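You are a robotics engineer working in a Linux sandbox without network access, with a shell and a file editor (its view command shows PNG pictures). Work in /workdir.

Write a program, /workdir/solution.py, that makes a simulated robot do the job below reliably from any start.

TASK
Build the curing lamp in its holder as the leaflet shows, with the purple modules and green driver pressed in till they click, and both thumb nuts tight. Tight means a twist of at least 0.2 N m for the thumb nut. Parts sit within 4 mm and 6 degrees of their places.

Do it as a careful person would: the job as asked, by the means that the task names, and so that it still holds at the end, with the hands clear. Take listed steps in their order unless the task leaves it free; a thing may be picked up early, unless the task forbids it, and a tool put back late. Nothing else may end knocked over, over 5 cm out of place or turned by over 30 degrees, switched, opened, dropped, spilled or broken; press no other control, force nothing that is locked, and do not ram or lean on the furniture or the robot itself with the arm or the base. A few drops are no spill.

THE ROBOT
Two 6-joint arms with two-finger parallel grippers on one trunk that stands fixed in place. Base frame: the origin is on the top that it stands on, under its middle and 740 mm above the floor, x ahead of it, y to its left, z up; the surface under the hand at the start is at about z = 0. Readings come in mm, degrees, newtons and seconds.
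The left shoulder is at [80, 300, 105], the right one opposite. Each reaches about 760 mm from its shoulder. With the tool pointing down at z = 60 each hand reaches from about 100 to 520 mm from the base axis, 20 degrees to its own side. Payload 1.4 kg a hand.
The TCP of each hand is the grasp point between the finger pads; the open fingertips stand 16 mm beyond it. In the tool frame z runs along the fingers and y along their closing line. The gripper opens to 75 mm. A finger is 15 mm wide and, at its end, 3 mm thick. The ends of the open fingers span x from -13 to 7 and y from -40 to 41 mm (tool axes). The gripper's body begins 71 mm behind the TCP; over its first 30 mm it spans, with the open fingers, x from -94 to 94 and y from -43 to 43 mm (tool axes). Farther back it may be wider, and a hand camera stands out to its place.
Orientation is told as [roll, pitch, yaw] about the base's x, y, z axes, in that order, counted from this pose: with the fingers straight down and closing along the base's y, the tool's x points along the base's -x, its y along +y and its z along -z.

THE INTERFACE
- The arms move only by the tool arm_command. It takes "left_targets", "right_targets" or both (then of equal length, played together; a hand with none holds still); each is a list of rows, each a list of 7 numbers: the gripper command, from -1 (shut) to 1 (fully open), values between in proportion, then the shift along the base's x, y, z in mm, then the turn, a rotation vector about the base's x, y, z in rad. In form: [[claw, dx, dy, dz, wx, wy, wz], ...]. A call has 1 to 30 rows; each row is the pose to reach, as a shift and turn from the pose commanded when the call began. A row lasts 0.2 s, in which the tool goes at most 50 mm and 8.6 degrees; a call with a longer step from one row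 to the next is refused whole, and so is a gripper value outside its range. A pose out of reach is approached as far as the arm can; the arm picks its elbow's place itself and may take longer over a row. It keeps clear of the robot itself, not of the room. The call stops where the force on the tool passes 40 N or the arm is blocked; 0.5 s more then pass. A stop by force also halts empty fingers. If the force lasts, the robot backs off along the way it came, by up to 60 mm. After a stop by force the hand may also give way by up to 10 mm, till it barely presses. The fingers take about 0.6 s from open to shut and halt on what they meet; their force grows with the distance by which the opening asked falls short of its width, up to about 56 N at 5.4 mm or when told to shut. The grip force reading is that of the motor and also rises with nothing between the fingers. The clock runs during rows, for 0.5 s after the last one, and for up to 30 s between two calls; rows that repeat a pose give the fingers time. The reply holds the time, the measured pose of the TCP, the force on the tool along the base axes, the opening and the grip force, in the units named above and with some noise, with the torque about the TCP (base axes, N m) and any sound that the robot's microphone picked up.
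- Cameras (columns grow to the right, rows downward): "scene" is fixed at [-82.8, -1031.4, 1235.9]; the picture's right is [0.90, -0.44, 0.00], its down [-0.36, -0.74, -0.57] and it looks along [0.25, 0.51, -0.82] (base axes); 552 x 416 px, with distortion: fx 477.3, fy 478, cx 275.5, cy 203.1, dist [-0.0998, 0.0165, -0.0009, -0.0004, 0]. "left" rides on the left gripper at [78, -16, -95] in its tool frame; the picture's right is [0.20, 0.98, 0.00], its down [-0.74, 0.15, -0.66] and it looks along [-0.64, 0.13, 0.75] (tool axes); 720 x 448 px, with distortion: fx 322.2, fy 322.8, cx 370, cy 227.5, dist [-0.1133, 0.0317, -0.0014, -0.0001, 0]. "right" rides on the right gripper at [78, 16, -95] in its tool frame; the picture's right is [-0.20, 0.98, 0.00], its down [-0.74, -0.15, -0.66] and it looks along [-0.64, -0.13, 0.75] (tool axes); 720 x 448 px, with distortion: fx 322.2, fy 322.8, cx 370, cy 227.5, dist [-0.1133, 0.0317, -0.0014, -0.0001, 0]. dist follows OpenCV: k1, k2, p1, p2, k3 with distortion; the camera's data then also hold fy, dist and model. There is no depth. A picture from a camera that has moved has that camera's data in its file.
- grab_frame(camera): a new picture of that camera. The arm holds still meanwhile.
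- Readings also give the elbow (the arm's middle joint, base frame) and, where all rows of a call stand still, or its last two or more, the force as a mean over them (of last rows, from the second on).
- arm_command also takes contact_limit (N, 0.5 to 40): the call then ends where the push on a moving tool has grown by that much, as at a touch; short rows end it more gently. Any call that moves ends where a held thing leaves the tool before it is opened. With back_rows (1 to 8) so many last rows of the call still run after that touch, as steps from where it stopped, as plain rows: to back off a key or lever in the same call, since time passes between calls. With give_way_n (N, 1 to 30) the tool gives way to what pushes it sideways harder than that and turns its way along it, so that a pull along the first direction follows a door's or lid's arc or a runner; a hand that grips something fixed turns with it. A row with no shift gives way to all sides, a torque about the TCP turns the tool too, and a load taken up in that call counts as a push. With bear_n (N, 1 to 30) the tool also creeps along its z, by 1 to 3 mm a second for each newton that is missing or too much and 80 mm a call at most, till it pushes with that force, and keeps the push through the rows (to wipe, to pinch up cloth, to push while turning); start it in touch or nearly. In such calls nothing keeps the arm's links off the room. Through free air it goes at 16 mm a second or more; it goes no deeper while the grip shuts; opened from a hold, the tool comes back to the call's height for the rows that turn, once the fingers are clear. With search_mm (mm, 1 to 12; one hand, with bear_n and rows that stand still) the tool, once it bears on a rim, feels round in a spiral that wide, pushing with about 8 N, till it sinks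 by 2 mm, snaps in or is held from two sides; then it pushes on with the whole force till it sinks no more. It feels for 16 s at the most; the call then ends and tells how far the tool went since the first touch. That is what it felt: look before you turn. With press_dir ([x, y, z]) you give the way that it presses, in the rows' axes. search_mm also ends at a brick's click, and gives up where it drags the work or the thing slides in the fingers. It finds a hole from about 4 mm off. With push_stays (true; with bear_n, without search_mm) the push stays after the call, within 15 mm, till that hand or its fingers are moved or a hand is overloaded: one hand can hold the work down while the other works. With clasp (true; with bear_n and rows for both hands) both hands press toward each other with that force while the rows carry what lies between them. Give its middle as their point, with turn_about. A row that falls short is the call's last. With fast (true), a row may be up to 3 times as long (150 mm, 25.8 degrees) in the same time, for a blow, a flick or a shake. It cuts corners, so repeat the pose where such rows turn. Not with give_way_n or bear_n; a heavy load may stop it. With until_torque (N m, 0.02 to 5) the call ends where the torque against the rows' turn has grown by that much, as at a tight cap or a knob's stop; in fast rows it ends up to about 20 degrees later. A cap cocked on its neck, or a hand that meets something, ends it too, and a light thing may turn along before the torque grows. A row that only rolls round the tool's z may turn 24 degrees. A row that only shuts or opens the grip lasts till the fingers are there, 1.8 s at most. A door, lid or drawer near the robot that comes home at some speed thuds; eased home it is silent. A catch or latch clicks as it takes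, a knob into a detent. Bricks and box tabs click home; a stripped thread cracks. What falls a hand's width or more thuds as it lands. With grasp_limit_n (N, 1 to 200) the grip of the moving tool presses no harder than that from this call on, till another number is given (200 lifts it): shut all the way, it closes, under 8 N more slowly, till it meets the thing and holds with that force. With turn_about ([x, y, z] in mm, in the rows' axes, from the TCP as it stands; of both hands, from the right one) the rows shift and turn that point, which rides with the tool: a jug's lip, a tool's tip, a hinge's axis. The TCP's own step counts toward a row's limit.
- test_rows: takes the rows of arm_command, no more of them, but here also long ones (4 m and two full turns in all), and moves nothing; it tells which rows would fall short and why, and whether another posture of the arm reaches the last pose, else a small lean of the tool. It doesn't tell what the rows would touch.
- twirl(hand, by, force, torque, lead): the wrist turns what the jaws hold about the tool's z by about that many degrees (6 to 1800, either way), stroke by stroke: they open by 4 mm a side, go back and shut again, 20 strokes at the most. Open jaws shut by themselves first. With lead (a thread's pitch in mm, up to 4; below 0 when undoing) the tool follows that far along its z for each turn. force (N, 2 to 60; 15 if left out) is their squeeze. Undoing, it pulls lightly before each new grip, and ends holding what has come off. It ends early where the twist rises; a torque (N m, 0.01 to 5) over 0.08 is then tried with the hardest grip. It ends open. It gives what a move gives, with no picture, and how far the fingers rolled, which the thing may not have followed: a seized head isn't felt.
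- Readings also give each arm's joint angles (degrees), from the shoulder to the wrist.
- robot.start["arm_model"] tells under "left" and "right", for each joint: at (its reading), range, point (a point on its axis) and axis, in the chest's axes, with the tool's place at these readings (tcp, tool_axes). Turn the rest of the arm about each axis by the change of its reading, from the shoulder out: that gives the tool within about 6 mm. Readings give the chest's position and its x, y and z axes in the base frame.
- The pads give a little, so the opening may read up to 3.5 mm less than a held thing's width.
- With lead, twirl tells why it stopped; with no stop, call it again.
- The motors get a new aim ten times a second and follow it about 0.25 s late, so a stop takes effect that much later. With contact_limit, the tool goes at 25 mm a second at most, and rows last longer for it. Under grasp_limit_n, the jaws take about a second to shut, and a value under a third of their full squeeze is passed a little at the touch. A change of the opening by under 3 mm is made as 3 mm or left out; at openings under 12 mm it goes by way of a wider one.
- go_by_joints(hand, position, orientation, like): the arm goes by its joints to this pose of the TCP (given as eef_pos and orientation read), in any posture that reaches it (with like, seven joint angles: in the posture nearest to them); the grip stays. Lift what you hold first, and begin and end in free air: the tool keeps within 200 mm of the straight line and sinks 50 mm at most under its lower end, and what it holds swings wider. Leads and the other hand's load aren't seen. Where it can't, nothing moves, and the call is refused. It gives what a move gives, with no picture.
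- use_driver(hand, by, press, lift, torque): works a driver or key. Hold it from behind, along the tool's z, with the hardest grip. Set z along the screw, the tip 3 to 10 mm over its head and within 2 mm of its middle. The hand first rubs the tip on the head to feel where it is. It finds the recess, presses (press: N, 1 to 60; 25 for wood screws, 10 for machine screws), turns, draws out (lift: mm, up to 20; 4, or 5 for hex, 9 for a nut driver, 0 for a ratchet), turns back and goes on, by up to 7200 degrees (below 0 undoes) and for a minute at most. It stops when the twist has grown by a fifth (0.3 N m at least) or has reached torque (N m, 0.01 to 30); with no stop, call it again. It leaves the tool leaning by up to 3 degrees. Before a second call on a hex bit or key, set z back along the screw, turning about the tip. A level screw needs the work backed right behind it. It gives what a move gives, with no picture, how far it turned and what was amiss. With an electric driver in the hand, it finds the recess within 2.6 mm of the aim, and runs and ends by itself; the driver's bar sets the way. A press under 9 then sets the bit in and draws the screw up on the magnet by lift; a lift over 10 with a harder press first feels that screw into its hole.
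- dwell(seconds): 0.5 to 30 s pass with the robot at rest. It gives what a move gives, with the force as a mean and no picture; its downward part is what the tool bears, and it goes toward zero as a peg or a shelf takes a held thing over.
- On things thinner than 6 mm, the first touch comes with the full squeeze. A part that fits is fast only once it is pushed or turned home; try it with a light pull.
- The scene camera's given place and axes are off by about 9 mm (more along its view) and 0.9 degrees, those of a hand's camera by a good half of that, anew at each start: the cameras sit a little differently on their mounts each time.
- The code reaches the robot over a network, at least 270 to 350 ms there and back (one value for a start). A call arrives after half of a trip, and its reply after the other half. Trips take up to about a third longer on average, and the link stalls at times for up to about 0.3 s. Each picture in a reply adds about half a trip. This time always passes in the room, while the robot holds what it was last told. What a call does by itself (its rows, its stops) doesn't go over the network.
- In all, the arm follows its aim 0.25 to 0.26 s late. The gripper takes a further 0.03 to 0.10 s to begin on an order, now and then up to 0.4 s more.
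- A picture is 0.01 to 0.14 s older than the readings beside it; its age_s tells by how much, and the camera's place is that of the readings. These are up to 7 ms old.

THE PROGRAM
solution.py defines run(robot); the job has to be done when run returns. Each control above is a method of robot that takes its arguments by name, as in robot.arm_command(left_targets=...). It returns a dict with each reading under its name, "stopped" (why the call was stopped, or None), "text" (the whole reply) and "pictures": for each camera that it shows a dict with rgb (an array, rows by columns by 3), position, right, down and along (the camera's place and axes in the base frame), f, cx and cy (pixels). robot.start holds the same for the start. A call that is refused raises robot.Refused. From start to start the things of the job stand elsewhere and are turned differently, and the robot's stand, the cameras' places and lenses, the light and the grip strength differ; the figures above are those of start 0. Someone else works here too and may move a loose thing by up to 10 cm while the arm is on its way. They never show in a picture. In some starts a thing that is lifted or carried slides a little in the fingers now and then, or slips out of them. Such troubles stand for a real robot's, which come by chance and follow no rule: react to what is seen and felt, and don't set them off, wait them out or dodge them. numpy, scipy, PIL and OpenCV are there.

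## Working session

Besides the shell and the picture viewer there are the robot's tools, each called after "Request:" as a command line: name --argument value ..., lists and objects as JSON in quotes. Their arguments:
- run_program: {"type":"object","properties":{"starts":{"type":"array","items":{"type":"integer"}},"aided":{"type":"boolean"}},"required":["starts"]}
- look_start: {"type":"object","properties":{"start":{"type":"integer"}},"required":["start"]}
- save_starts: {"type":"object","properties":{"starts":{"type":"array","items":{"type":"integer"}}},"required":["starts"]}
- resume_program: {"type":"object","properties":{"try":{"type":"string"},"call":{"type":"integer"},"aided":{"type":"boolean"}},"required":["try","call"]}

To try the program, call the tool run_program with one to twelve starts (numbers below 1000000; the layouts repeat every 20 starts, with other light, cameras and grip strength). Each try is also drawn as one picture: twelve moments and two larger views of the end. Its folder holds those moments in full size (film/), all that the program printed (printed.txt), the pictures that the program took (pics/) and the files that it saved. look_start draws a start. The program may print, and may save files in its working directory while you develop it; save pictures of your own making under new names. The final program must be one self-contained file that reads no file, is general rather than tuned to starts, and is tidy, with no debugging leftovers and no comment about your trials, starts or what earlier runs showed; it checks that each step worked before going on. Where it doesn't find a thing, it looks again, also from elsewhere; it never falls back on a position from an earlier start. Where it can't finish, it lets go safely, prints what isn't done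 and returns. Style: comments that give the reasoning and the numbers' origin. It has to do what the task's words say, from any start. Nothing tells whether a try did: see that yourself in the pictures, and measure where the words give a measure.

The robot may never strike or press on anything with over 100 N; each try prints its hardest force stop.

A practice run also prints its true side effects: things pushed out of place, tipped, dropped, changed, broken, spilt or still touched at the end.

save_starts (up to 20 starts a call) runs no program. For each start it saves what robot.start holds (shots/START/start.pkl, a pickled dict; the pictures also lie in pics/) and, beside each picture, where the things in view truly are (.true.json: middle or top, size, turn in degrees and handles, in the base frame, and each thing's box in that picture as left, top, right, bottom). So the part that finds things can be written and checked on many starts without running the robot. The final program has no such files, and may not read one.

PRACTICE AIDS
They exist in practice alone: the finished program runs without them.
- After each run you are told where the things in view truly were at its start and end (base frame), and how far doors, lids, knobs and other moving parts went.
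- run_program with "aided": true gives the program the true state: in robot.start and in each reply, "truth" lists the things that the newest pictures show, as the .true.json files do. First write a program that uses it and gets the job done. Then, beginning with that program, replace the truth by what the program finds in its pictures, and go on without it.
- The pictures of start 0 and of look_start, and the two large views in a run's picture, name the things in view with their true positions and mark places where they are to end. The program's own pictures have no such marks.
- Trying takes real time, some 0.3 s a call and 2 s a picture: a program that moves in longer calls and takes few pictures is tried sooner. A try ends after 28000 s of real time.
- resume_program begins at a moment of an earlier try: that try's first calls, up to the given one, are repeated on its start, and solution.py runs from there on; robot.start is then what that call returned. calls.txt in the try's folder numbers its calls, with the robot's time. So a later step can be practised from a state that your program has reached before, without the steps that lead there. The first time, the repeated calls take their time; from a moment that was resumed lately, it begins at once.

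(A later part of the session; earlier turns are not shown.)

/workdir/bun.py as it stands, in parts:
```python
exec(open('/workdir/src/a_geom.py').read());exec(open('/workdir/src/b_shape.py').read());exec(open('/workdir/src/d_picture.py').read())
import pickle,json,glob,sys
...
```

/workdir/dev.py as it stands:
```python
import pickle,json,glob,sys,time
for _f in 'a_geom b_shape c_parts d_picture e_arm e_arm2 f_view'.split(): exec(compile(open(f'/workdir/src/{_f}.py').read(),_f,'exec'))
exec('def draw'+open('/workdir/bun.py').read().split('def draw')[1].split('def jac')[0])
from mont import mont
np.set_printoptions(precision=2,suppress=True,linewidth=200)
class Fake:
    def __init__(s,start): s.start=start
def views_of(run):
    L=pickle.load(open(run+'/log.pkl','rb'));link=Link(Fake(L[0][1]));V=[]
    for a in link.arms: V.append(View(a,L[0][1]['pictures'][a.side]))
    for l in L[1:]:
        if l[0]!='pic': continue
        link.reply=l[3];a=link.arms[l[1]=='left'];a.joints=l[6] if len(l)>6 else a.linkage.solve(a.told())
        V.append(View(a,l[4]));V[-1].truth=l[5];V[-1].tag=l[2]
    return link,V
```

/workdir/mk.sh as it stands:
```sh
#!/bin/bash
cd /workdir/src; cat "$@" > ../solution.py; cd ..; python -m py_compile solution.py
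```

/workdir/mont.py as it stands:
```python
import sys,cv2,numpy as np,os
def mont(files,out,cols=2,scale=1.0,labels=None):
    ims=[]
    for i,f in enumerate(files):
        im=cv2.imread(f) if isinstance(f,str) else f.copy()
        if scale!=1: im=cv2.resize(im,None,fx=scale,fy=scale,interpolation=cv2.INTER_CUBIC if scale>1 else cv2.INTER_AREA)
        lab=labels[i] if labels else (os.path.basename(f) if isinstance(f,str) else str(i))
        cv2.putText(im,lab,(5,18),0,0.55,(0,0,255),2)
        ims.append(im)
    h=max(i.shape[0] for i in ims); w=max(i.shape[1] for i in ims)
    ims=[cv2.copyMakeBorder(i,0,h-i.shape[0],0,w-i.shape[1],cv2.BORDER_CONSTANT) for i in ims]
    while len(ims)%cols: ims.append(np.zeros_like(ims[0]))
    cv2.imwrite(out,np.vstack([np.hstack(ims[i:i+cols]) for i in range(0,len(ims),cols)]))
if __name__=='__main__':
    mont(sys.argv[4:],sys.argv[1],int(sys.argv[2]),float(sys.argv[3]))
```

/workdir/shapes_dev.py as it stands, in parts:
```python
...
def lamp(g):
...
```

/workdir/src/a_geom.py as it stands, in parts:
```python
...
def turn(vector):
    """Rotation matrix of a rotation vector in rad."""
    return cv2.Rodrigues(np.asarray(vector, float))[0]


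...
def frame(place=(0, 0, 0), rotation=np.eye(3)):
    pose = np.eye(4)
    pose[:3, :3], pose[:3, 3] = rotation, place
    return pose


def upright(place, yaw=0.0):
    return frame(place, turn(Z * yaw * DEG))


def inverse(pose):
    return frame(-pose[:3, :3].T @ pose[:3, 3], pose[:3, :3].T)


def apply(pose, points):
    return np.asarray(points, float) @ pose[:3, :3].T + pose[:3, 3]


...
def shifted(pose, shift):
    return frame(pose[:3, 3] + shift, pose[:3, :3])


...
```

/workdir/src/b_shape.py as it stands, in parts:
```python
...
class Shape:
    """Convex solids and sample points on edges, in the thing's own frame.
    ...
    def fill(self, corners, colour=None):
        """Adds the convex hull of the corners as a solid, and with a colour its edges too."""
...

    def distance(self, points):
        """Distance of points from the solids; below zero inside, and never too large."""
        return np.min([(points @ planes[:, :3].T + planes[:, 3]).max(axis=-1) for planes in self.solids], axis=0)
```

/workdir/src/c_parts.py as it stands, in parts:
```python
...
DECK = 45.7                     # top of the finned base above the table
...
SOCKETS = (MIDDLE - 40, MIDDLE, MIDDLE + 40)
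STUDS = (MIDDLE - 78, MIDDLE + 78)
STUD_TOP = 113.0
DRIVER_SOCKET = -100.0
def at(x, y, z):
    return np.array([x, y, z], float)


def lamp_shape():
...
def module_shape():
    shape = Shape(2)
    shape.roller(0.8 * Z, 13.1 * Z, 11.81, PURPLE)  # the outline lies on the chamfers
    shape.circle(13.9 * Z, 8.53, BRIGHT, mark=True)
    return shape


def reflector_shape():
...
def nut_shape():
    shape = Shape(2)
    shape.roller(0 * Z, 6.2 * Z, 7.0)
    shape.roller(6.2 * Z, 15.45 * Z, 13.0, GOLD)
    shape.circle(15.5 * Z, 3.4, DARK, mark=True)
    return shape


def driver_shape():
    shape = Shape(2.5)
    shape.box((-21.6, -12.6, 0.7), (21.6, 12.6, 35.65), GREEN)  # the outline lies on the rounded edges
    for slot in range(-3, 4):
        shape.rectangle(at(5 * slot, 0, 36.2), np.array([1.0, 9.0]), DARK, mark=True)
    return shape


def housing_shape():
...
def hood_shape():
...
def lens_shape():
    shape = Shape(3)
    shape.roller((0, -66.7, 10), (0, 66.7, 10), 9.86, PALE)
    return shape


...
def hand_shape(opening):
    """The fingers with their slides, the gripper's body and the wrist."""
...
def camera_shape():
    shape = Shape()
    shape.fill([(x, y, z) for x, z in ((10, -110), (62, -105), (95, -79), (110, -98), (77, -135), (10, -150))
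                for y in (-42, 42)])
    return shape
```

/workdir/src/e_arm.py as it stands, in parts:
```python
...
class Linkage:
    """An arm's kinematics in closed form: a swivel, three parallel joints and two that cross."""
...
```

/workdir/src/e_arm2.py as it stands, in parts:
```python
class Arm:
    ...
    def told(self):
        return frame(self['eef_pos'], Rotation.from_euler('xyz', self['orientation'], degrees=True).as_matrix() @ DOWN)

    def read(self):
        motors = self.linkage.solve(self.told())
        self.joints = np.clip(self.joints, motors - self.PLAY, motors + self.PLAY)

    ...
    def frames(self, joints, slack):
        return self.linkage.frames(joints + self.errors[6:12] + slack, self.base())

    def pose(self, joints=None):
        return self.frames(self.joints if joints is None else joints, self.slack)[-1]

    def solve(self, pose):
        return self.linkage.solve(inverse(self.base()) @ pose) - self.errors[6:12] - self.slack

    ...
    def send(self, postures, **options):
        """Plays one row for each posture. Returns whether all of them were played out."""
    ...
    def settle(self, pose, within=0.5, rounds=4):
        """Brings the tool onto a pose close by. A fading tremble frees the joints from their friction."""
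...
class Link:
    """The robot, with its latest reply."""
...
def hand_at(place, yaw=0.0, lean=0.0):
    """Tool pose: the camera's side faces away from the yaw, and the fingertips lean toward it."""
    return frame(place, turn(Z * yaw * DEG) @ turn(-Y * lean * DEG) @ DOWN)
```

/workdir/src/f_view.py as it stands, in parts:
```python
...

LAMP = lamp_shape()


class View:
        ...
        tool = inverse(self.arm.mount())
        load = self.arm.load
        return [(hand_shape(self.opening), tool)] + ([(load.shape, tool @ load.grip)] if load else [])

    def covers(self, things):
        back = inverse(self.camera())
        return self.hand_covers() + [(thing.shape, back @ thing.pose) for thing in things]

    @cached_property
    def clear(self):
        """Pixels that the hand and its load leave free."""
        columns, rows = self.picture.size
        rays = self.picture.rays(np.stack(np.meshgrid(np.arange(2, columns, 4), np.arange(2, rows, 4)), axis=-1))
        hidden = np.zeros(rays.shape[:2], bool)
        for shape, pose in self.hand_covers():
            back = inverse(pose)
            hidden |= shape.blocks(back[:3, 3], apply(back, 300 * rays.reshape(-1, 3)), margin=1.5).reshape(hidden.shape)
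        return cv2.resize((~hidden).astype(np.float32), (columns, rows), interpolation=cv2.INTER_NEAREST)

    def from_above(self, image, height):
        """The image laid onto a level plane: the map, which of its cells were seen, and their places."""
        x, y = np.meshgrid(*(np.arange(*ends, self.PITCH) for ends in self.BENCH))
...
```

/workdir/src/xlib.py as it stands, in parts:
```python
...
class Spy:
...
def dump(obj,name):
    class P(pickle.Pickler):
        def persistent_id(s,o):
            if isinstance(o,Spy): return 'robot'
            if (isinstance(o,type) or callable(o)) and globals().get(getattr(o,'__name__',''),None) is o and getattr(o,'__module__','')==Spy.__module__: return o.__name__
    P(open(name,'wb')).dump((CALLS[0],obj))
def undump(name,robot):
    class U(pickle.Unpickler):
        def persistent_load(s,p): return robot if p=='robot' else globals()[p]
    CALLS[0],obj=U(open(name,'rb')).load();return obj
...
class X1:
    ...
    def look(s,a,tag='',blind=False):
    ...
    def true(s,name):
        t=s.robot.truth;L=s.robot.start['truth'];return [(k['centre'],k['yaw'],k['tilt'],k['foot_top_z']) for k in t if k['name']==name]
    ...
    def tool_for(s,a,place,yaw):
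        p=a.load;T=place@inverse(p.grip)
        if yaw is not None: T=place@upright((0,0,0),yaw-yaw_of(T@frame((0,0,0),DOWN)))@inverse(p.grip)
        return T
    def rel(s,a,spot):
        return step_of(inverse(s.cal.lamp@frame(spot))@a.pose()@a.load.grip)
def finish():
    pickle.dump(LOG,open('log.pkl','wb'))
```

View /workdir/v/a.png

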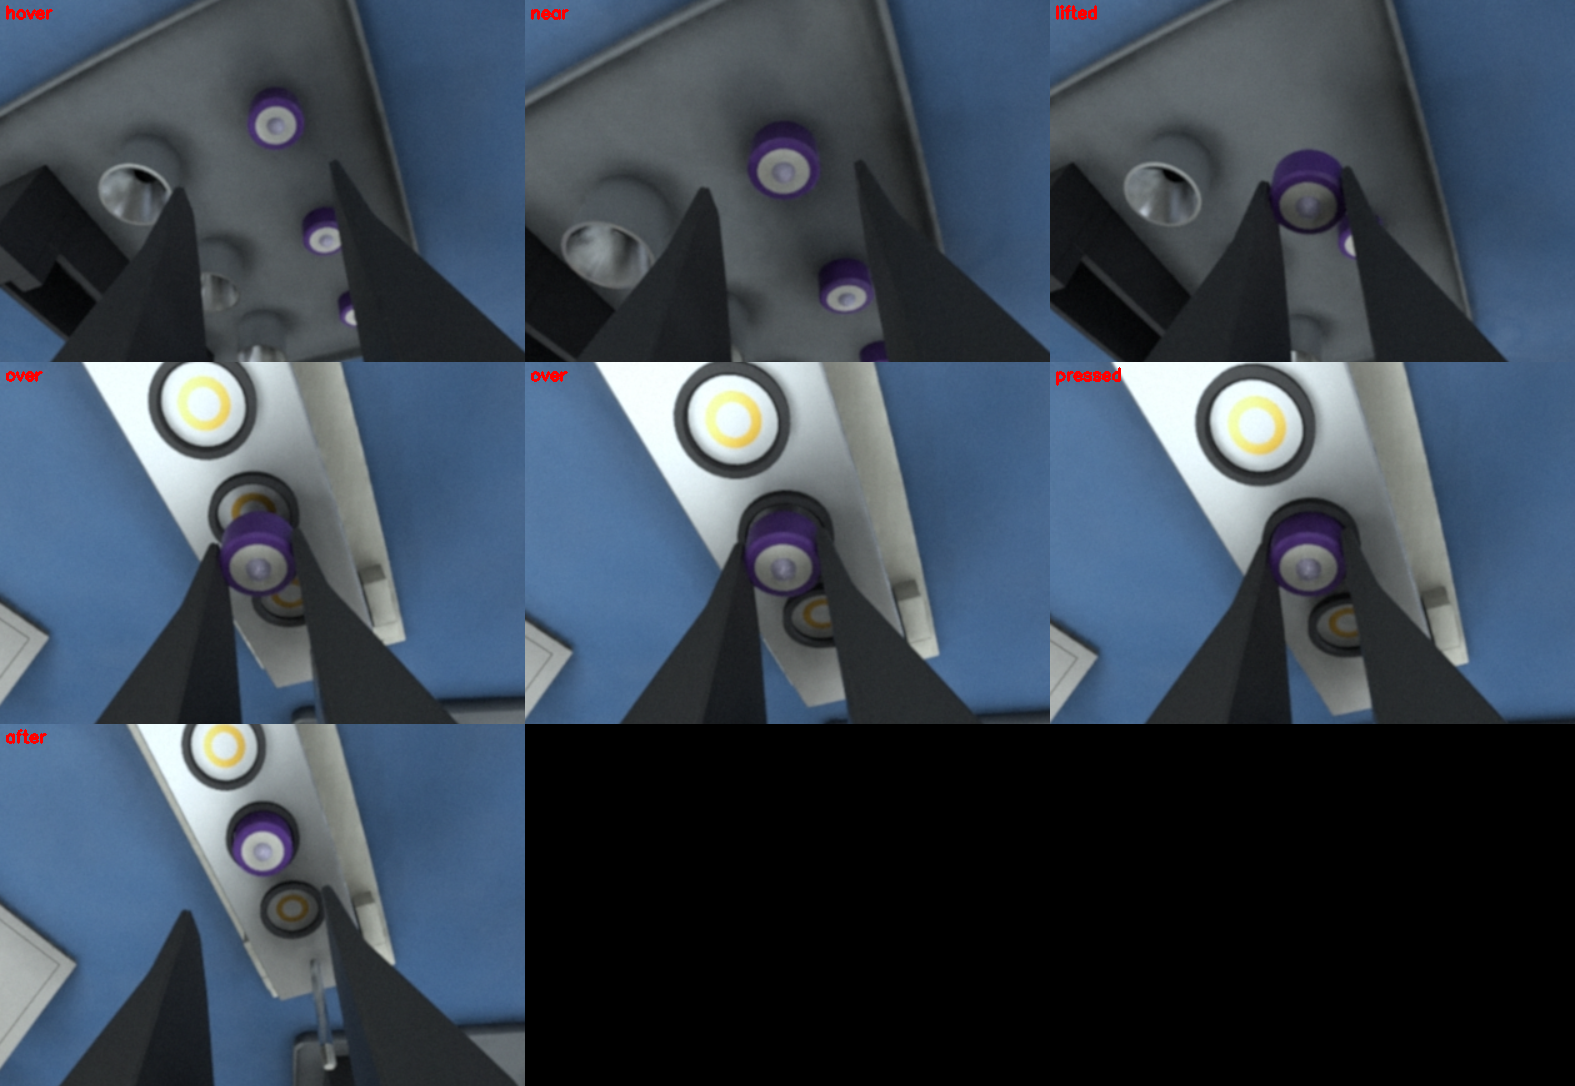

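```bash
cd /workdir && cat > src/x2.py <<'E'
def run(robot):
    robot=Spy(robot);VERB[0]=1
    try:
        s=undump('/workdir/runs/007_start0/s1.pkl',robot);a=s.link.arms[0];p=a.load
        spot=at(0,SOCKETS[1],DECK);T=lambda h,x=0,y=0:s.tool_for(a,s.cal.lamp@frame(spot+at(x,y,h)),80)
        a.settle(T(5,2,1.5));print(s.rel(a,spot))
        def press(n=3,**k):
            t=s.link.reply['clock'];ok=a.send(np.array([a.aim]*n),**k);print(k,ok,s.link.reply['stopped'],round(s.link.reply['clock']-t,1),s.rel(a,spot),a['contact_force'],a['grip_width'])
        press(bear_n=12,search_mm=5);press();s.look(a);print(s.true(p.name)[-1])
        press(10,bear_n=20);press();press(15,bear_n=30);press();s.look(a);print(s.true(p.name)[-1])
        a.aim=a.joints;press(2)
        a.send(np.array([a.solve(shifted(a.pose(),10*Z))]*4));print(s.rel(a,spot),a['mean force']);s.look(a);print(s.true(p.name)[-1])
    finally: finish()
E
./mk.sh $(cat base.txt) xlib.py x2.py
```

```text
(no output)
```

Request:
resume_program --try "007_start0" --call 28 --aided true

```text
start 0: the program ran to its end; ended at 98 s after 15 calls; force stops 0; side effects: cl led2 is still touched; picture: runs/008_start0/film.png
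truly, at the start (base frame, mm): reflector middle [297.0, 132.0, 18.0], turned -109.0 degrees; reflector middle [275.0, 66.0, 18.0], turned -109.0 degrees; reflector middle [252.0, -1.0, 18.0], turned -109.0 degrees; lamp housing middle [345.0, 42.0, 32.0], turned -109.0 degrees; rod lens middle [322.0, -670.0, 22.0], turned 1.0 degrees; glare hood middle [393.0, -669.0, 16.0], turned -89.0 degrees; light module middle [234.0, 154.0, 11.0], turned -109.0 degrees; light module middle [211.0, 87.0, 11.0], turned -109.0 degrees; light module middle [189.0, 21.0, 11.0], turned -109.0 degrees; thumb nut middle [252.0, -677.0, 12.0], turned -89.0 degrees; thumb nut middle [254.0, -747.0, 12.0], turned -89.0 degrees; driver block middle [255.0, -597.0, 22.0], turned -89.0 degrees; finned lamp base middle [310.0, -300.0, 60.0], turned -90.0 degrees; leaflet middle [618.0, -400.0, 133.0], turned -76.0 degrees; kitting tray middle [282.0, 63.0, 7.0], turned -109.0 degrees; lens cradle middle [322.0, -670.0, 12.0], turned -89.0 degrees
truly, at the end (base frame, mm): reflector middle [297.0, 132.0, 18.0], turned -109.0 degrees; reflector middle [252.0, -1.0, 18.0], turned -109.0 degrees; lamp housing middle [345.0, 42.0, 32.0], turned -109.0 degrees; rod lens middle [322.0, -670.0, 22.0], turned 1.0 degrees; glare hood middle [393.0, -669.0, 16.0], turned -89.0 degrees; light module middle [234.0, 154.0, 11.0], turned -109.0 degrees; light module middle [211.0, 87.0, 11.0], turned -109.0 degrees; light module middle [311.0, -275.0, 53.0], turned -87.0 degrees; thumb nut middle [252.0, -677.0, 12.0], turned -89.0 degrees; thumb nut middle [254.0, -747.0, 12.0], turned -89.0 degrees; driver block middle [255.0, -597.0, 22.0], turned -89.0 degrees; finned lamp base middle [311.0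, -300.0, 60.0], turned -90.0 degrees; kitting tray middle [282.0, 63.0, 7.0], turned -109.0 degrees; leaflet middle [618.0, -400.0, 133.0], turned -76.0 degrees; lens cradle middle [322.0, -670.0, 12.0], turned -89.0 degrees; kitting tray middle [327.0, -670.0, 7.0], turned -89.0 degrees
[ 1.56  1.13  5.25 -0.06 -0.04  0.95]
    33 arm_command the right tool went since the first touch: [-1.5, -1.5, -3.2]
{'bear_n': 12, 'search_mm': 5} True None 18.0 [ 1.23  0.35 -0.25 -2.14  2.36  3.29] [-1.3, 1.3, 12.2] 22.5
{} True None 1.5 [ 1.43  0.41 -0.25 -2.14  2.36  3.29] [-1.2, 1.3, 11.8] 22.5
([311.0, -275.0, 54.0], -87.0, 3, [46.0, 62.0])
    36 arm_command heard: snap
{'bear_n': 20} True None 3.4 [ 0.2  -0.07 -1.29 -2.1   1.58  3.49] [-2.5, 1.6, 20.4] 22.5
{} True None 1.5 [ 0.2  -0.07 -1.29 -2.1   1.58  3.49] [-1.5, 1.6, 19.9] 22.5
{'bear_n': 30} True None 3.8 [-1.47 -1.03 -5.88 -2.64  1.49  3.6 ] [-6.1, 3.4, 30.1] 22.5
{} True None 1.5 [-1.37 -0.93 -5.78 -2.64  1.49  3.6 ] [-3.8, 3.0, 30.2] 22.5
([311.0, -275.0, 53.0], -87.0, 0, [46.0, 60.0])
{} True None 1.8 [ 0.26  0.04 -2.44 -2.34  0.74  3.68] [-6.4, 3.6, 30.4] 22.5
[ 1.48  0.4  -0.01 -2.19  0.18  3.66] [-7.14, 2.21, 23.06]
([311.0, -275.0, 53.0], -87.0, 0, [46.0, 60.0])
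```

```bash
cd /workdir && cat > t2.py <<'E'
from dev import *
L=pickle.load(open('runs/007_start0/log.pkl','rb'))
link=Link(Fake(L[0][1]));a=link.arms[0];cmd=a.told()
for l in L:
    if l[0]!='call' or l[2]!='arm_command': continue
    r=np.array(l[3]['right_targets'][-1]);cmd=frame(cmd[:3,3]+r[1:4],turn(r[4:])@cmd[:3,:3])
    link.reply=l[4];q=a.linkage.solve(a.told());aim=a.linkage.solve(cmd)
    *F,T=a.linkage.frames(q);f=np.array(l[4].get('right_mean force',l[4]['right_contact_force']));m=np.array(l[4]['right_moment'])
    tau=np.array([(k[:3,:3]@ax)@(np.cross((T[:3,3]-k[:3,3])/1000,f)+m) for k,ax in zip(F,Linkage.AXES)])
    if l[1]>25: print(l[1],q-aim,tau)
E
python t2.py
```

```text
26 [ 0.22  0.04  0.12  0.   -0.11 -0.03] [-0.15  0.13  0.36  0.19  0.07 -0.01]
27 [ 0.08  0.25 -0.03  0.18 -0.08 -0.17] [ 0.06  0.29  0.69  0.34 -0.14  0.1 ]
28 [-0.04  0.11  0.17 -0.14 -0.11 -0.22] [-0.03  0.11  0.4   0.26 -0.05  0.08]
30 [-0.11  0.05 -0.41  0.46 -0.13 -0.24] [ 0.09 -0.14  0.06  0.22 -0.01  0.03]
31 [-0.13 -0.04 -0.59  0.51 -0.12 -0.26] [ 0.03 -0.27 -0.29  0.03  0.04  0.03]
32 [-0.12 -0.16 -0.39  0.66 -0.12 -0.15] [ 0.02 -0.08  0.05  0.18 -0.02  0.03]
33 [-0.01 -0.26 -0.53  0.75 -0.16 -0.14] [ 0.06 -0.56 -0.6   0.04  0.02 -0.  ]
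34 [ 0.01 -0.48 -0.97  1.32 -0.12 -0.12] [ 0.1  -0.97 -0.95  0.14  0.07 -0.  ]
35 [-0.02 -0.67 -1.65  2.19 -0.11 -0.06] [ 0.18 -1.85 -2.01  0.05  0.22 -0.04]
36 [ 0.03 -1.06 -2.38  3.24  0.16 -0.01] [ 0.39 -2.69 -3.13 -0.06  0.23 -0.09]
37 [ 0.05 -1.7  -2.85  4.04  0.22  0.1 ] [ 0.47 -3.43 -3.77  0.07  0.25 -0.01]
39 [ 0.26 -0.51  0.27  0.07  0.16 -0.03] [-0.16  0.28  1.3   0.95 -0.02  0.19]
40 [-0.1  -0.55  0.15  0.13 -0.02 -0.29] [ 0.11  0.37  1.25  0.77 -0.23  0.16]
41 [-0.13  0.47  0.57 -0.37  0.04 -0.31] [-0.07  0.24  0.11 -0.17  0.02  0.  ]
```

```bash
cd /workdir && python - <<'E'
import json,glob
T={}
for s in range(20):
    d={}
    for f in glob.glob(f'shots/{s}/pics/*.true.json'):
        for k in json.load(open(f))['things']: d[k['name'],tuple(k['centre'])]=k
    T[s]=list(d.values())
    from collections import Counter
    c=Counter(k['name'] for k in T[s]);print(s,len(T[s]),end='; ')
print([ (k['name'],k['size'],k['foot_top_z']) for k in T[1] if k['name'] in('lens cradle','kitting tray')], set(k['name'] for v in T.values() for k in v))
json.dump(T,open('layouts.json','w'))
E
python - <<'E'
import sys;sys.path.insert(0,'/workdir')
import os;os.chdir('/workdir')
from dev import *
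L=[l for l in pickle.load(open('runs/005_start18/log.pkl','rb')) if l[0]=='pic'];print([(i,l[1][0],l[2]) for i,l in enumerate(L)])
E
```

```text
0 16; 1 16; 2 15; 3 16; 4 16; 5 16; 6 16; 7 16; 8 16; 9 16; 10 16; 11 16; 12 16; 13 16; 14 15; 15 16; 16 16; 17 16; 18 16; 19 16; [('kitting tray', [250.0, 240.0, 14.0], [0.0, 14.0]), ('lens cradle', [100.0, 36.0, 16.0], [4.0, 20.0])] {'glare hood', 'driver block', 'leaflet', 'kitting tray', 'reflector', 'light module', 'thumb nut', 'rod lens', 'lamp housing', 'finned lamp base', 'lens cradle'}
[(0, 'l', 'trayL'), (1, 'l', 'grip'), (2, 'l', 'grip'), (3, 'l', 'grip'), (4, 'l', 'grip'), (5, 'l', 'grip'), (6, 'l', 'grip'), (7, 'l', 'housing'), (8, 'l', 'housing'), (9, 'l', 'housing'), (10, 'l', 'housing'), (11, 'l', 'housing'), (12, 'l', 'housing'), (13, 'l', 'housing'), (14, 'l', 'housing'), (15, 'l', 'housing'), (16, 'l', 'housing'), (17, 'l', 'housing'), (18, 'l', 'refl'), (19, 'l', 'refl'), (20, 'l', 'refl'), (21, 'l', 'refl'), (22, 'l', 'refl'), (23, 'l', 'refl'), (24, 'l', 'refl'), (25, 'l', 'refl'), (26, 'l', 'mod'), (27, 'l', 'mod'), (28, 'l', 'mod'), (29, 'l', 'mod'), (30, 'l', 'mod'), (31, 'l', 'mod'), (32, 'l', 'base'), (33, 'l', 'base'), (34, 'l', 'base'), (35, 'l', 'base'), (36, 'l', 'base'), (37, 'l', 'base'), (38, 'l', 'base'), (39, 'r', 'trayR'), (40, 'r', 'hood'), (41, 'r', 'hood'), (42, 'r', 'hood'), (43, 'r', 'hood'), (44, 'r', 'hood'), (45, 'r', 'hood'), (46, 'r', 'hood'), (47, 'r', 'hood'), (48, 'r', 'hood'), (49, 'r', 'hood'), (50, 'r', 'hood'), (51, 'r', 'lens'), (52, 'r', 'lens'), (53, 'r', 'lens'), (54, 'r', 'lens'), (55, 'r', 'lens'), (56, 'r', 'lens'), (57, 'r', 'lens'), (58, 'r', 'lens'), (59, 'r', 'lens'), (60, 'r', 'driver'), (61, 'r', 'driver'), (62, 'r', 'driver'), (63, 'r', 'driver'), (64, 'r', 'driver'),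 (65, 'r', 'driver'), (66, 'r', 'driver'), (67, 'r', 'driver'), (68, 'r', 'nut'), (69, 'r', 'nut'), (70, 'r', 'nut'), (71, 'r', 'nut'), (72, 'r', 'nut'), (73, 'r', 'base'), (74, 'r', 'base'), (75, 'r', 'base'), (76, 'r', 'base'), (77, 'r', 'base'), (78, 'r', 'base'), (79, 'r', 'base'), (80, 'r', 'grip'), (81, 'r', 'grip'), (82, 'r', 'grip'), (83, 'r', 'grip'), (84, 'r', 'grip'), (85, 'r', 'grip')]
```

```bash
cd /workdir && cat > src/g_plan.py <<'E'
# ---------------------------------------------------------------------------
# Kinds of part, and the choice of arm and grasp
# ---------------------------------------------------------------------------


class Kind:
    """What the job needs to know of a kind of part.

    size: along x, y and z. tip: height of the fingertips over the foot in a grasp,
    so that they clear what the part goes into. guide: height over its seat at which
    that begins to guide it. grasps: yaws of the hand to the part, none if it is round.
    """

    def __init__(self, name, shape, size, tip, guide, grasps=(), squeeze=200):
        self.name, self.shape, self.size, self.tip, self.guide = name, shape, np.array(size, float), tip, guide
        self.round, self.squeeze = not grasps, squeeze
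        self.grasps = grasps or (0,)
        self.turns = range(0, 360, 15 if self.round else 180)  # all look alike


MODULE = Kind('light module', module_shape(), (24, 24, 14), 6.5, 3.5)
DRIVER = Kind('driver', driver_shape(), (44, 26, 36), 16, 4.6, (0, 90))
REFLECTOR = Kind('reflector', reflector_shape(), (33, 33, 28), 14, 11, squeeze=30)
HOUSING = Kind('housing', housing_shape(), (50, 184, 56), 15, STUD_TOP - DECK, (90,))
LENS = Kind('rod lens', lens_shape(), (20, 135, 20), 4, 19, (90,), squeeze=30)
HOOD = Kind('hood', hood_shape(), (50, 184, 24), 7, 22, (90,))
NUT = Kind('thumb nut', nut_shape(), (26, 26, 16), 7, 7)


class Part:
    """A part that has been seen. grip is its pose in the tool's frame while it is held."""

    def __init__(self, kind, pose):
        self.kind, self.shape, self.pose, self.grip = kind, kind.shape, pose, None


class Grasp:
    """The tool's pose in a part's frame. The hand may lean about the closing line, which adds reach."""

    def __init__(self, kind, yaw, lean):
        self.kind, self.lean = kind, lean
        self.width = kind.size[0 if yaw else 1]
        self.opening = min(self.width + 18, 75)
        # The part's axis passes the middle of the pads' share of it, 10 mm from the tips at most.
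        pose = hand_at(0 * Z, yaw, lean)
        pads = apply(pose, (0, 0, 16 - min(kind.size[2] - kind.tip, 20) / 2))
        self.pose = shifted(pose, at(-pads[0], -pads[1], kind.tip - apply(pose, (6.2, 0, 16))[2]))


def clearance(tool, opening, things):
    """Least distance of the hand and its camera from the things, and from the table."""
    hand, back = hand_shape(opening), inverse(tool)
    least = min(20, apply(tool, CAMERA.points)[:, 2].min() - 20)
    tips = apply(tool, hand.points[hand.points[:, 2] > 0])
    for thing in things:
        points = apply(back @ thing.pose, thing.shape.points)
        points = points[(np.abs(points[:, 0]) < 130) & (np.abs(points[:, 1]) < 90)]
        if len(points):
            least = min(least, hand.distance(points).min(), CAMERA.distance(points).min(),
                        thing.shape.distance(apply(inverse(thing.pose), tips)).min())
    return least


def effort(arm, tool, opening, lift, things):
    """A cost for holding a part in this pose: infinite where the hand can't be, high where it is tight."""
    postures = [arm.solve(shifted(tool, height * Z)) for height in (0, lift)]
    room = min(arm.linkage.room(joints) for joints in postures)
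    # Nearer than this to the swivel, the hand or its camera would meet the arm's own foot.
    inner = np.linalg.norm((apply(tool, [(0, 0, 0), (100, 0, -90), (-90, 0, -90)]) - arm.linkage.foot)[:, :2], axis=1)
    if room < 2 or inner.min() < 90:
        return np.inf
    gap = clearance(tool, opening, things)
    if gap < 1.5:
        return np.inf
    return 30 / gap + 10 / room + 200 / (inner.min() - 80) + abs(postures[0][5]) / 100


def easiest(arm, pose, grasp, opening, lift, things):
    """The best of a part's equivalent poses for this grasp, with its cost."""
    poses = [pose @ upright(0 * Z, yaw) for yaw in grasp.kind.turns]
    costs = [effort(arm, turned @ grasp.pose, opening, lift, things) for turned in poses]
    return min(costs), poses[np.argmin(costs)]


class Transfer:
    """One way to take a part from where it stands to a goal."""

    def __init__(self, arm, grasp, part, goal, guide, things):
        self.arm, self.grasp, self.goal = arm, grasp, None
        self.cost, self.origin = easiest(arm, part.pose, grasp, grasp.opening, 15, things)
        if self.cost < np.inf:
            cost, self.goal = easiest(arm, goal, grasp, grasp.width + 10, guide + 6, things)
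            self.cost += cost + (grasp.lean / 8) ** 2


def best_transfer(arms, part, goal, guide, things):
    ways = [Transfer(arm, Grasp(part.kind, yaw, lean), part, goal, guide, things)
            for arm in arms for yaw in part.kind.grasps for lean in range(0, 31, 6)]
    return min(ways, key=lambda way: way.cost)


E
python - <<'E'
s=open('/workdir/src/b_shape.py').read()
s=s.replace('''    def distance(self, points):''','''    @cached_property
    def points(self):
        """Corners and points on edges, for checks of clearance."""
        return np.concatenate(self.corners + [self.samples[:, 0]])

    def distance(self, points):''')
open('/workdir/src/b_shape.py','w').write(s)
s=open('/workdir/src/f_view.py').read()
s=s.replace("LAMP = lamp_shape()\n","LAMP, CAMERA = lamp_shape(), camera_shape()\n")
open('/workdir/src/f_view.py','w').write(s)
s=open('/workdir/dev.py').read()
s=s.replace("f_view'.split()","f_view g_plan'.split()")
s+='''
KIND={'light module':MODULE,'reflector':REFLECTOR,'thumb nut':NUT,'driver block':DRIVER,'lamp housing':HOUSING,'glare hood':HOOD,'rod lens':LENS}
def truepose(k): return upright((*k['centre'][:2],0 if k['name']=='finned lamp base' else k['foot_top_z'][0]),k['yaw']+(0 if k['name']=='rod lens' else 90))
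'''
open('/workdir/dev.py','w').write(s)
E
cat > t3.py <<'E'
from dev import *
link,V=views_of('runs/006_start1');T=json.load(open('layouts.json'))
class Th:
    def __init__(s,shape,pose): s.shape,s.pose=shape,pose
for n,t in T.items():
    lamp=Th(LAMP,truepose([k for k in t if k['name']=='finned lamp base'][0]))
    parts=[Part(KIND[k['name']],truepose(k)) for k in t if k['name'] in KIND]
    lf=[k for k in t if k['name']=='leaflet'][0];leaf=Shape();leaf.fill([(x,y,z) for x,z in((-97,0),(97,0),(0,265)) for y in(-210,210)]);LP=inverse(truepose(lf))
    steps=[(MODULE,y,DECK) for y in SOCKETS]+[(DRIVER,DRIVER_SOCKET,DECK)]+[(REFLECTOR,y,DECK+4) for y in SOCKETS]+[(HOUSING,25,DECK),(LENS,25,83),(HOOD,25,82)]+[(NUT,y,107) for y in STUDS]
    done=[];s=f'{n:>2} {lamp.pose[1,3]:4.0f}';t0=time.time();ld=999
    for kind,y,z in steps:
        c=[p for p in parts if p.kind is kind and p not in done]
        if not c: s+=' missing';continue
        goal=lamp.pose@frame((0,y,z))
        w,p=min([(best_transfer(link.arms,p,goal,kind.guide,[lamp]+[q for q in parts if q is not p]),p) for p in c[:1]],key=lambda a:a[0].cost)
        if w.cost<np.inf:
            s+=f' {kind.name.split()[-1][:2]}{w.arm.side[0].upper()}{w.grasp.lean}/{w.cost:.0f}'
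            for P in (w.origin,w.goal): ld=min(ld,leaf.distance(apply(LP@P@w.grasp.pose,np.r_[hand_shape(60).points,CAMERA.points])).min())
        else: s+=f' {kind.name.split()[-1][:2]}XX'
        p.pose=goal;done.append(p)
    print(s,f'leaf {ld:.0f}',f'{time.time()-t0:.0f}s')
E
python t3.py
```

```text
 0 -300 moR0/16 moR0/15 moR0/15 drR0/8 reR0/10 reR0/9 reR0/9 hoR6/9 leR6/12 hoR12/13 nuR0/10 nuR0/11 leaf 112 5s
 1 -300 moR0/15 moR0/15 moR0/16 drR0/8 reR0/10 reR0/9 reR6/10 hoR0/10 leR0/11 hoR6/11 nuR0/10 nuR6/10 leaf 84 4s
 2 -100 moL0/18 moL0/17 missing drR0/9 reL18/14 reL0/11 missing hoL18/13 leR0/11 hoR0/10 nuR0/11 nuR12/12 leaf 122 2s
 3 -300 moR0/15 moR0/15 moR0/15 drR0/8 reR0/10 reR0/9 reR0/10 hoR12/12 leR0/11 hoR0/10 nuR0/10 nuR0/10 leaf 103 4sTraceback (most recent call last):
  File "/workdir/t3.py", line 6, in <module>
    lamp=Th(LAMP,truepose([k for k in t if k['name']=='finned lamp base'][0]))
                          ~~~~~~~~~~~~~~~~~~~~~~~~~~~~~~~~~~~~~~~~~~~~~~~^^^
IndexError: list index out of range
```

```bash
cd /workdir && python - <<'E'
import json,glob,pickle,os
from collections import Counter
T=json.load(open('layouts.json'))
for s in T:
    d={(k['name'],tuple(k['centre'])):k for k in T[s]}
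    for f in glob.glob(f'runs/00[456]_start{s}/log.pkl'):
        for l in pickle.load(open(f,'rb')):
            if l[0]=='pic' and l[5]:
                for k in l[5]: d[k['name'],tuple(k['centre'])]=k
    T[s]=list(d.values());c=Counter(k['name'] for k in T[s])
    if not c['finned lamp base']: print(s,'no lamp');T[s].append(dict(name='finned lamp base',centre=[310,25,60],yaw=-90))
    if len(T[s])!=17: print(s,[ (n,v) for n,v in c.items() if v!={'reflector':3,'light module':3,'thumb nut':2,'kitting tray':2}.get(n,1)])
json.dump(T,open('layouts.json','w'))
E
python t3.py
```

```text
0 [('kitting tray', 1)]
3 [('kitting tray', 1)]
5 no lamp
12 []
15 [('kitting tray', 1)]
16 [('kitting tray', 1)]
17 [('kitting tray', 1)]
19 [('kitting tray', 1)]
 0 -300 moR0/16 moR0/15 moR0/15 drR0/8 reR0/10 reR0/9 reR0/9 hoR6/9 leR6/12 hoR12/13 nuR0/10 nuR0/11 leaf 112 4s
 1 -300 moR0/15 moR0/15 moR0/16 drR0/8 reR0/10 reR0/9 reR6/10 hoR0/10 leR0/11 hoR6/11 nuR0/10 nuR6/10 leaf 84 4s
 2 -100 moL0/18 moL0/17 moL0/16 drR0/9 reL18/14 reL0/11 reL6/11 hoL18/13 leR0/11 hoR0/10 nuR0/11 nuR12/12 leaf 121 4s
 3 -300 moR0/15 moR0/15 moR0/15 drR0/8 reR0/10 reR0/9 reR0/10 hoR12/12 leR0/11 hoR0/10 nuR0/10 nuR0/10 leaf 103 5s
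 4    0 moL0/16 moL0/16 moL0/17 drR0/9 reL0/11 reL6/10 reL0/11 hoL6/10 leR6/13 hoR12/12 nuR6/11 nuR18/15 leaf 101 4s
 5   25 moL0/15 moL0/15 moL0/16 drR0/9 reL6/10 reL0/9 reL6/11 hoL6/9 leR12/14 hoR12/12 nuR6/12 nuR24/20 leaf 74 3s
 6 -300 moR0/15 moR0/15 moR0/15 drR0/9 reR0/9 reR0/9 reR0/10 hoR6/10 leR0/11 hoR0/10 nuR0/10 nuR0/10 leaf 146 4s
 7 -300 moR0/15 moR0/16 moR0/16 drR0/8 reR0/9 reR0/9 reR0/10 hoR0/9 leR0/11 hoR0/11 nuR0/10 nuR0/10 leaf 46 4s
 8 -300 moR0/16 moR0/15 moR0/15 drR0/8 reR12/13 reR0/9 reR0/9 hoR12/11 leR0/11 hoR0/10 nuR0/10 nuR0/11 leaf 103 4s
 9 -300 moR0/16 moR0/15 moR0/15 drR0/8 reR0/9 reR0/9 reR0/9 hoR0/9 leR0/11 hoR0/10 nuR0/10 nuR18/14 leaf 95 5s
10 -300 moR0/15 moR0/16 moR0/16 drR0/8 reR0/9 reR0/9 reR0/10 hoR0/9 leR6/12 hoR6/11 nuR0/10 nuR0/11 leaf 109 5s
11 -300 moR0/15 moR0/16 moR0/16 drR0/8 reR0/10 reR0/9 reR0/10 hoR0/9 leR6/12 hoR18/16 nuR0/10 nuR0/11 leaf 79 4sTraceback (most recent call last):
  File "/workdir/t3.py", line 8, in <module>
    lf=[k for k in t if k['name']=='leaflet'][0];leaf=Shape();leaf.fill([(x,y,z) for x,z in((-97,0),(97,0),(0,265)) for y in(-210,210)]);LP=inverse(truepose(lf))
       ~~~~~~~~~~~~~~~~~~~~~~~~~~~~~~~~~~~~~~^^^
IndexError: list index out of range
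```

```bash
cd /workdir && sed -i "s/lf=\[k for k in t if k\['name'\]=='leaflet'\]\[0\]/lf=([k for k in t if k['name']=='leaflet']+[dict(name='l',centre=[900,0],yaw=-90,foot_top_z=[0])])[0]/; s/^for n,t in T.items():/for n,t in list(T.items())[12:]:/" t3.py && python t3.py
```

```text
12 -100 moL0/18 moL0/17 moL0/17 drR0/9 reL18/14 reL0/11 reL6/12 hoL18/13 leR0/11 hoR0/10 nuR0/10 nuR12/12 leaf 312 3s
13 -250 moR18/22 moR0/16 moR0/15 drR0/10 reR18/16 reR0/10 reR0/9 hoR12/11 leR0/11 hoR0/10 nuR0/11 nuR0/10 leaf 111 4s
14 -300 moR0/15 moR0/16 moR0/16 drR0/8 reR0/9 reR0/9 reR0/10 hoR0/9 leR0/11 hoR6/11 nuR0/10 nuR6/10 leaf 104 5s
15 -300 moR0/16 moR0/15 moR0/15 drR0/8 reR0/9 reR0/9 reR0/9 hoR0/9 leR0/11 hoR6/11 nuR0/10 nuR6/10 leaf 129 5s
16 -300 moR0/16 moR0/15 moR0/15 drR0/8 reR0/10 reR0/9 reR0/9 hoR0/9 leR6/12 hoR12/14 nuR0/10 nuR6/10 leaf 82 4s
17 -300 moR0/16 moR0/15 moR0/15 drR0/8 reR0/10 reR0/9 reR0/9 hoR6/10 leR0/12 hoR12/13 nuR0/10 nuR6/10 leaf 84 5s
18   50 moL0/16 moL0/16 moL0/17 drR0/9 reL0/10 reL0/10 reL0/11 hoL6/9 leR12/16 hoR18/15 nuR6/12 nuR24/20 leaf 102 3s
19 -300 moR0/16 moR0/15 moR0/15 drR0/8 reR0/10 reR0/9 reR0/9 hoR12/12 leR0/11 hoR0/10 nuR0/10 nuR0/10 leaf 122 5s
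```

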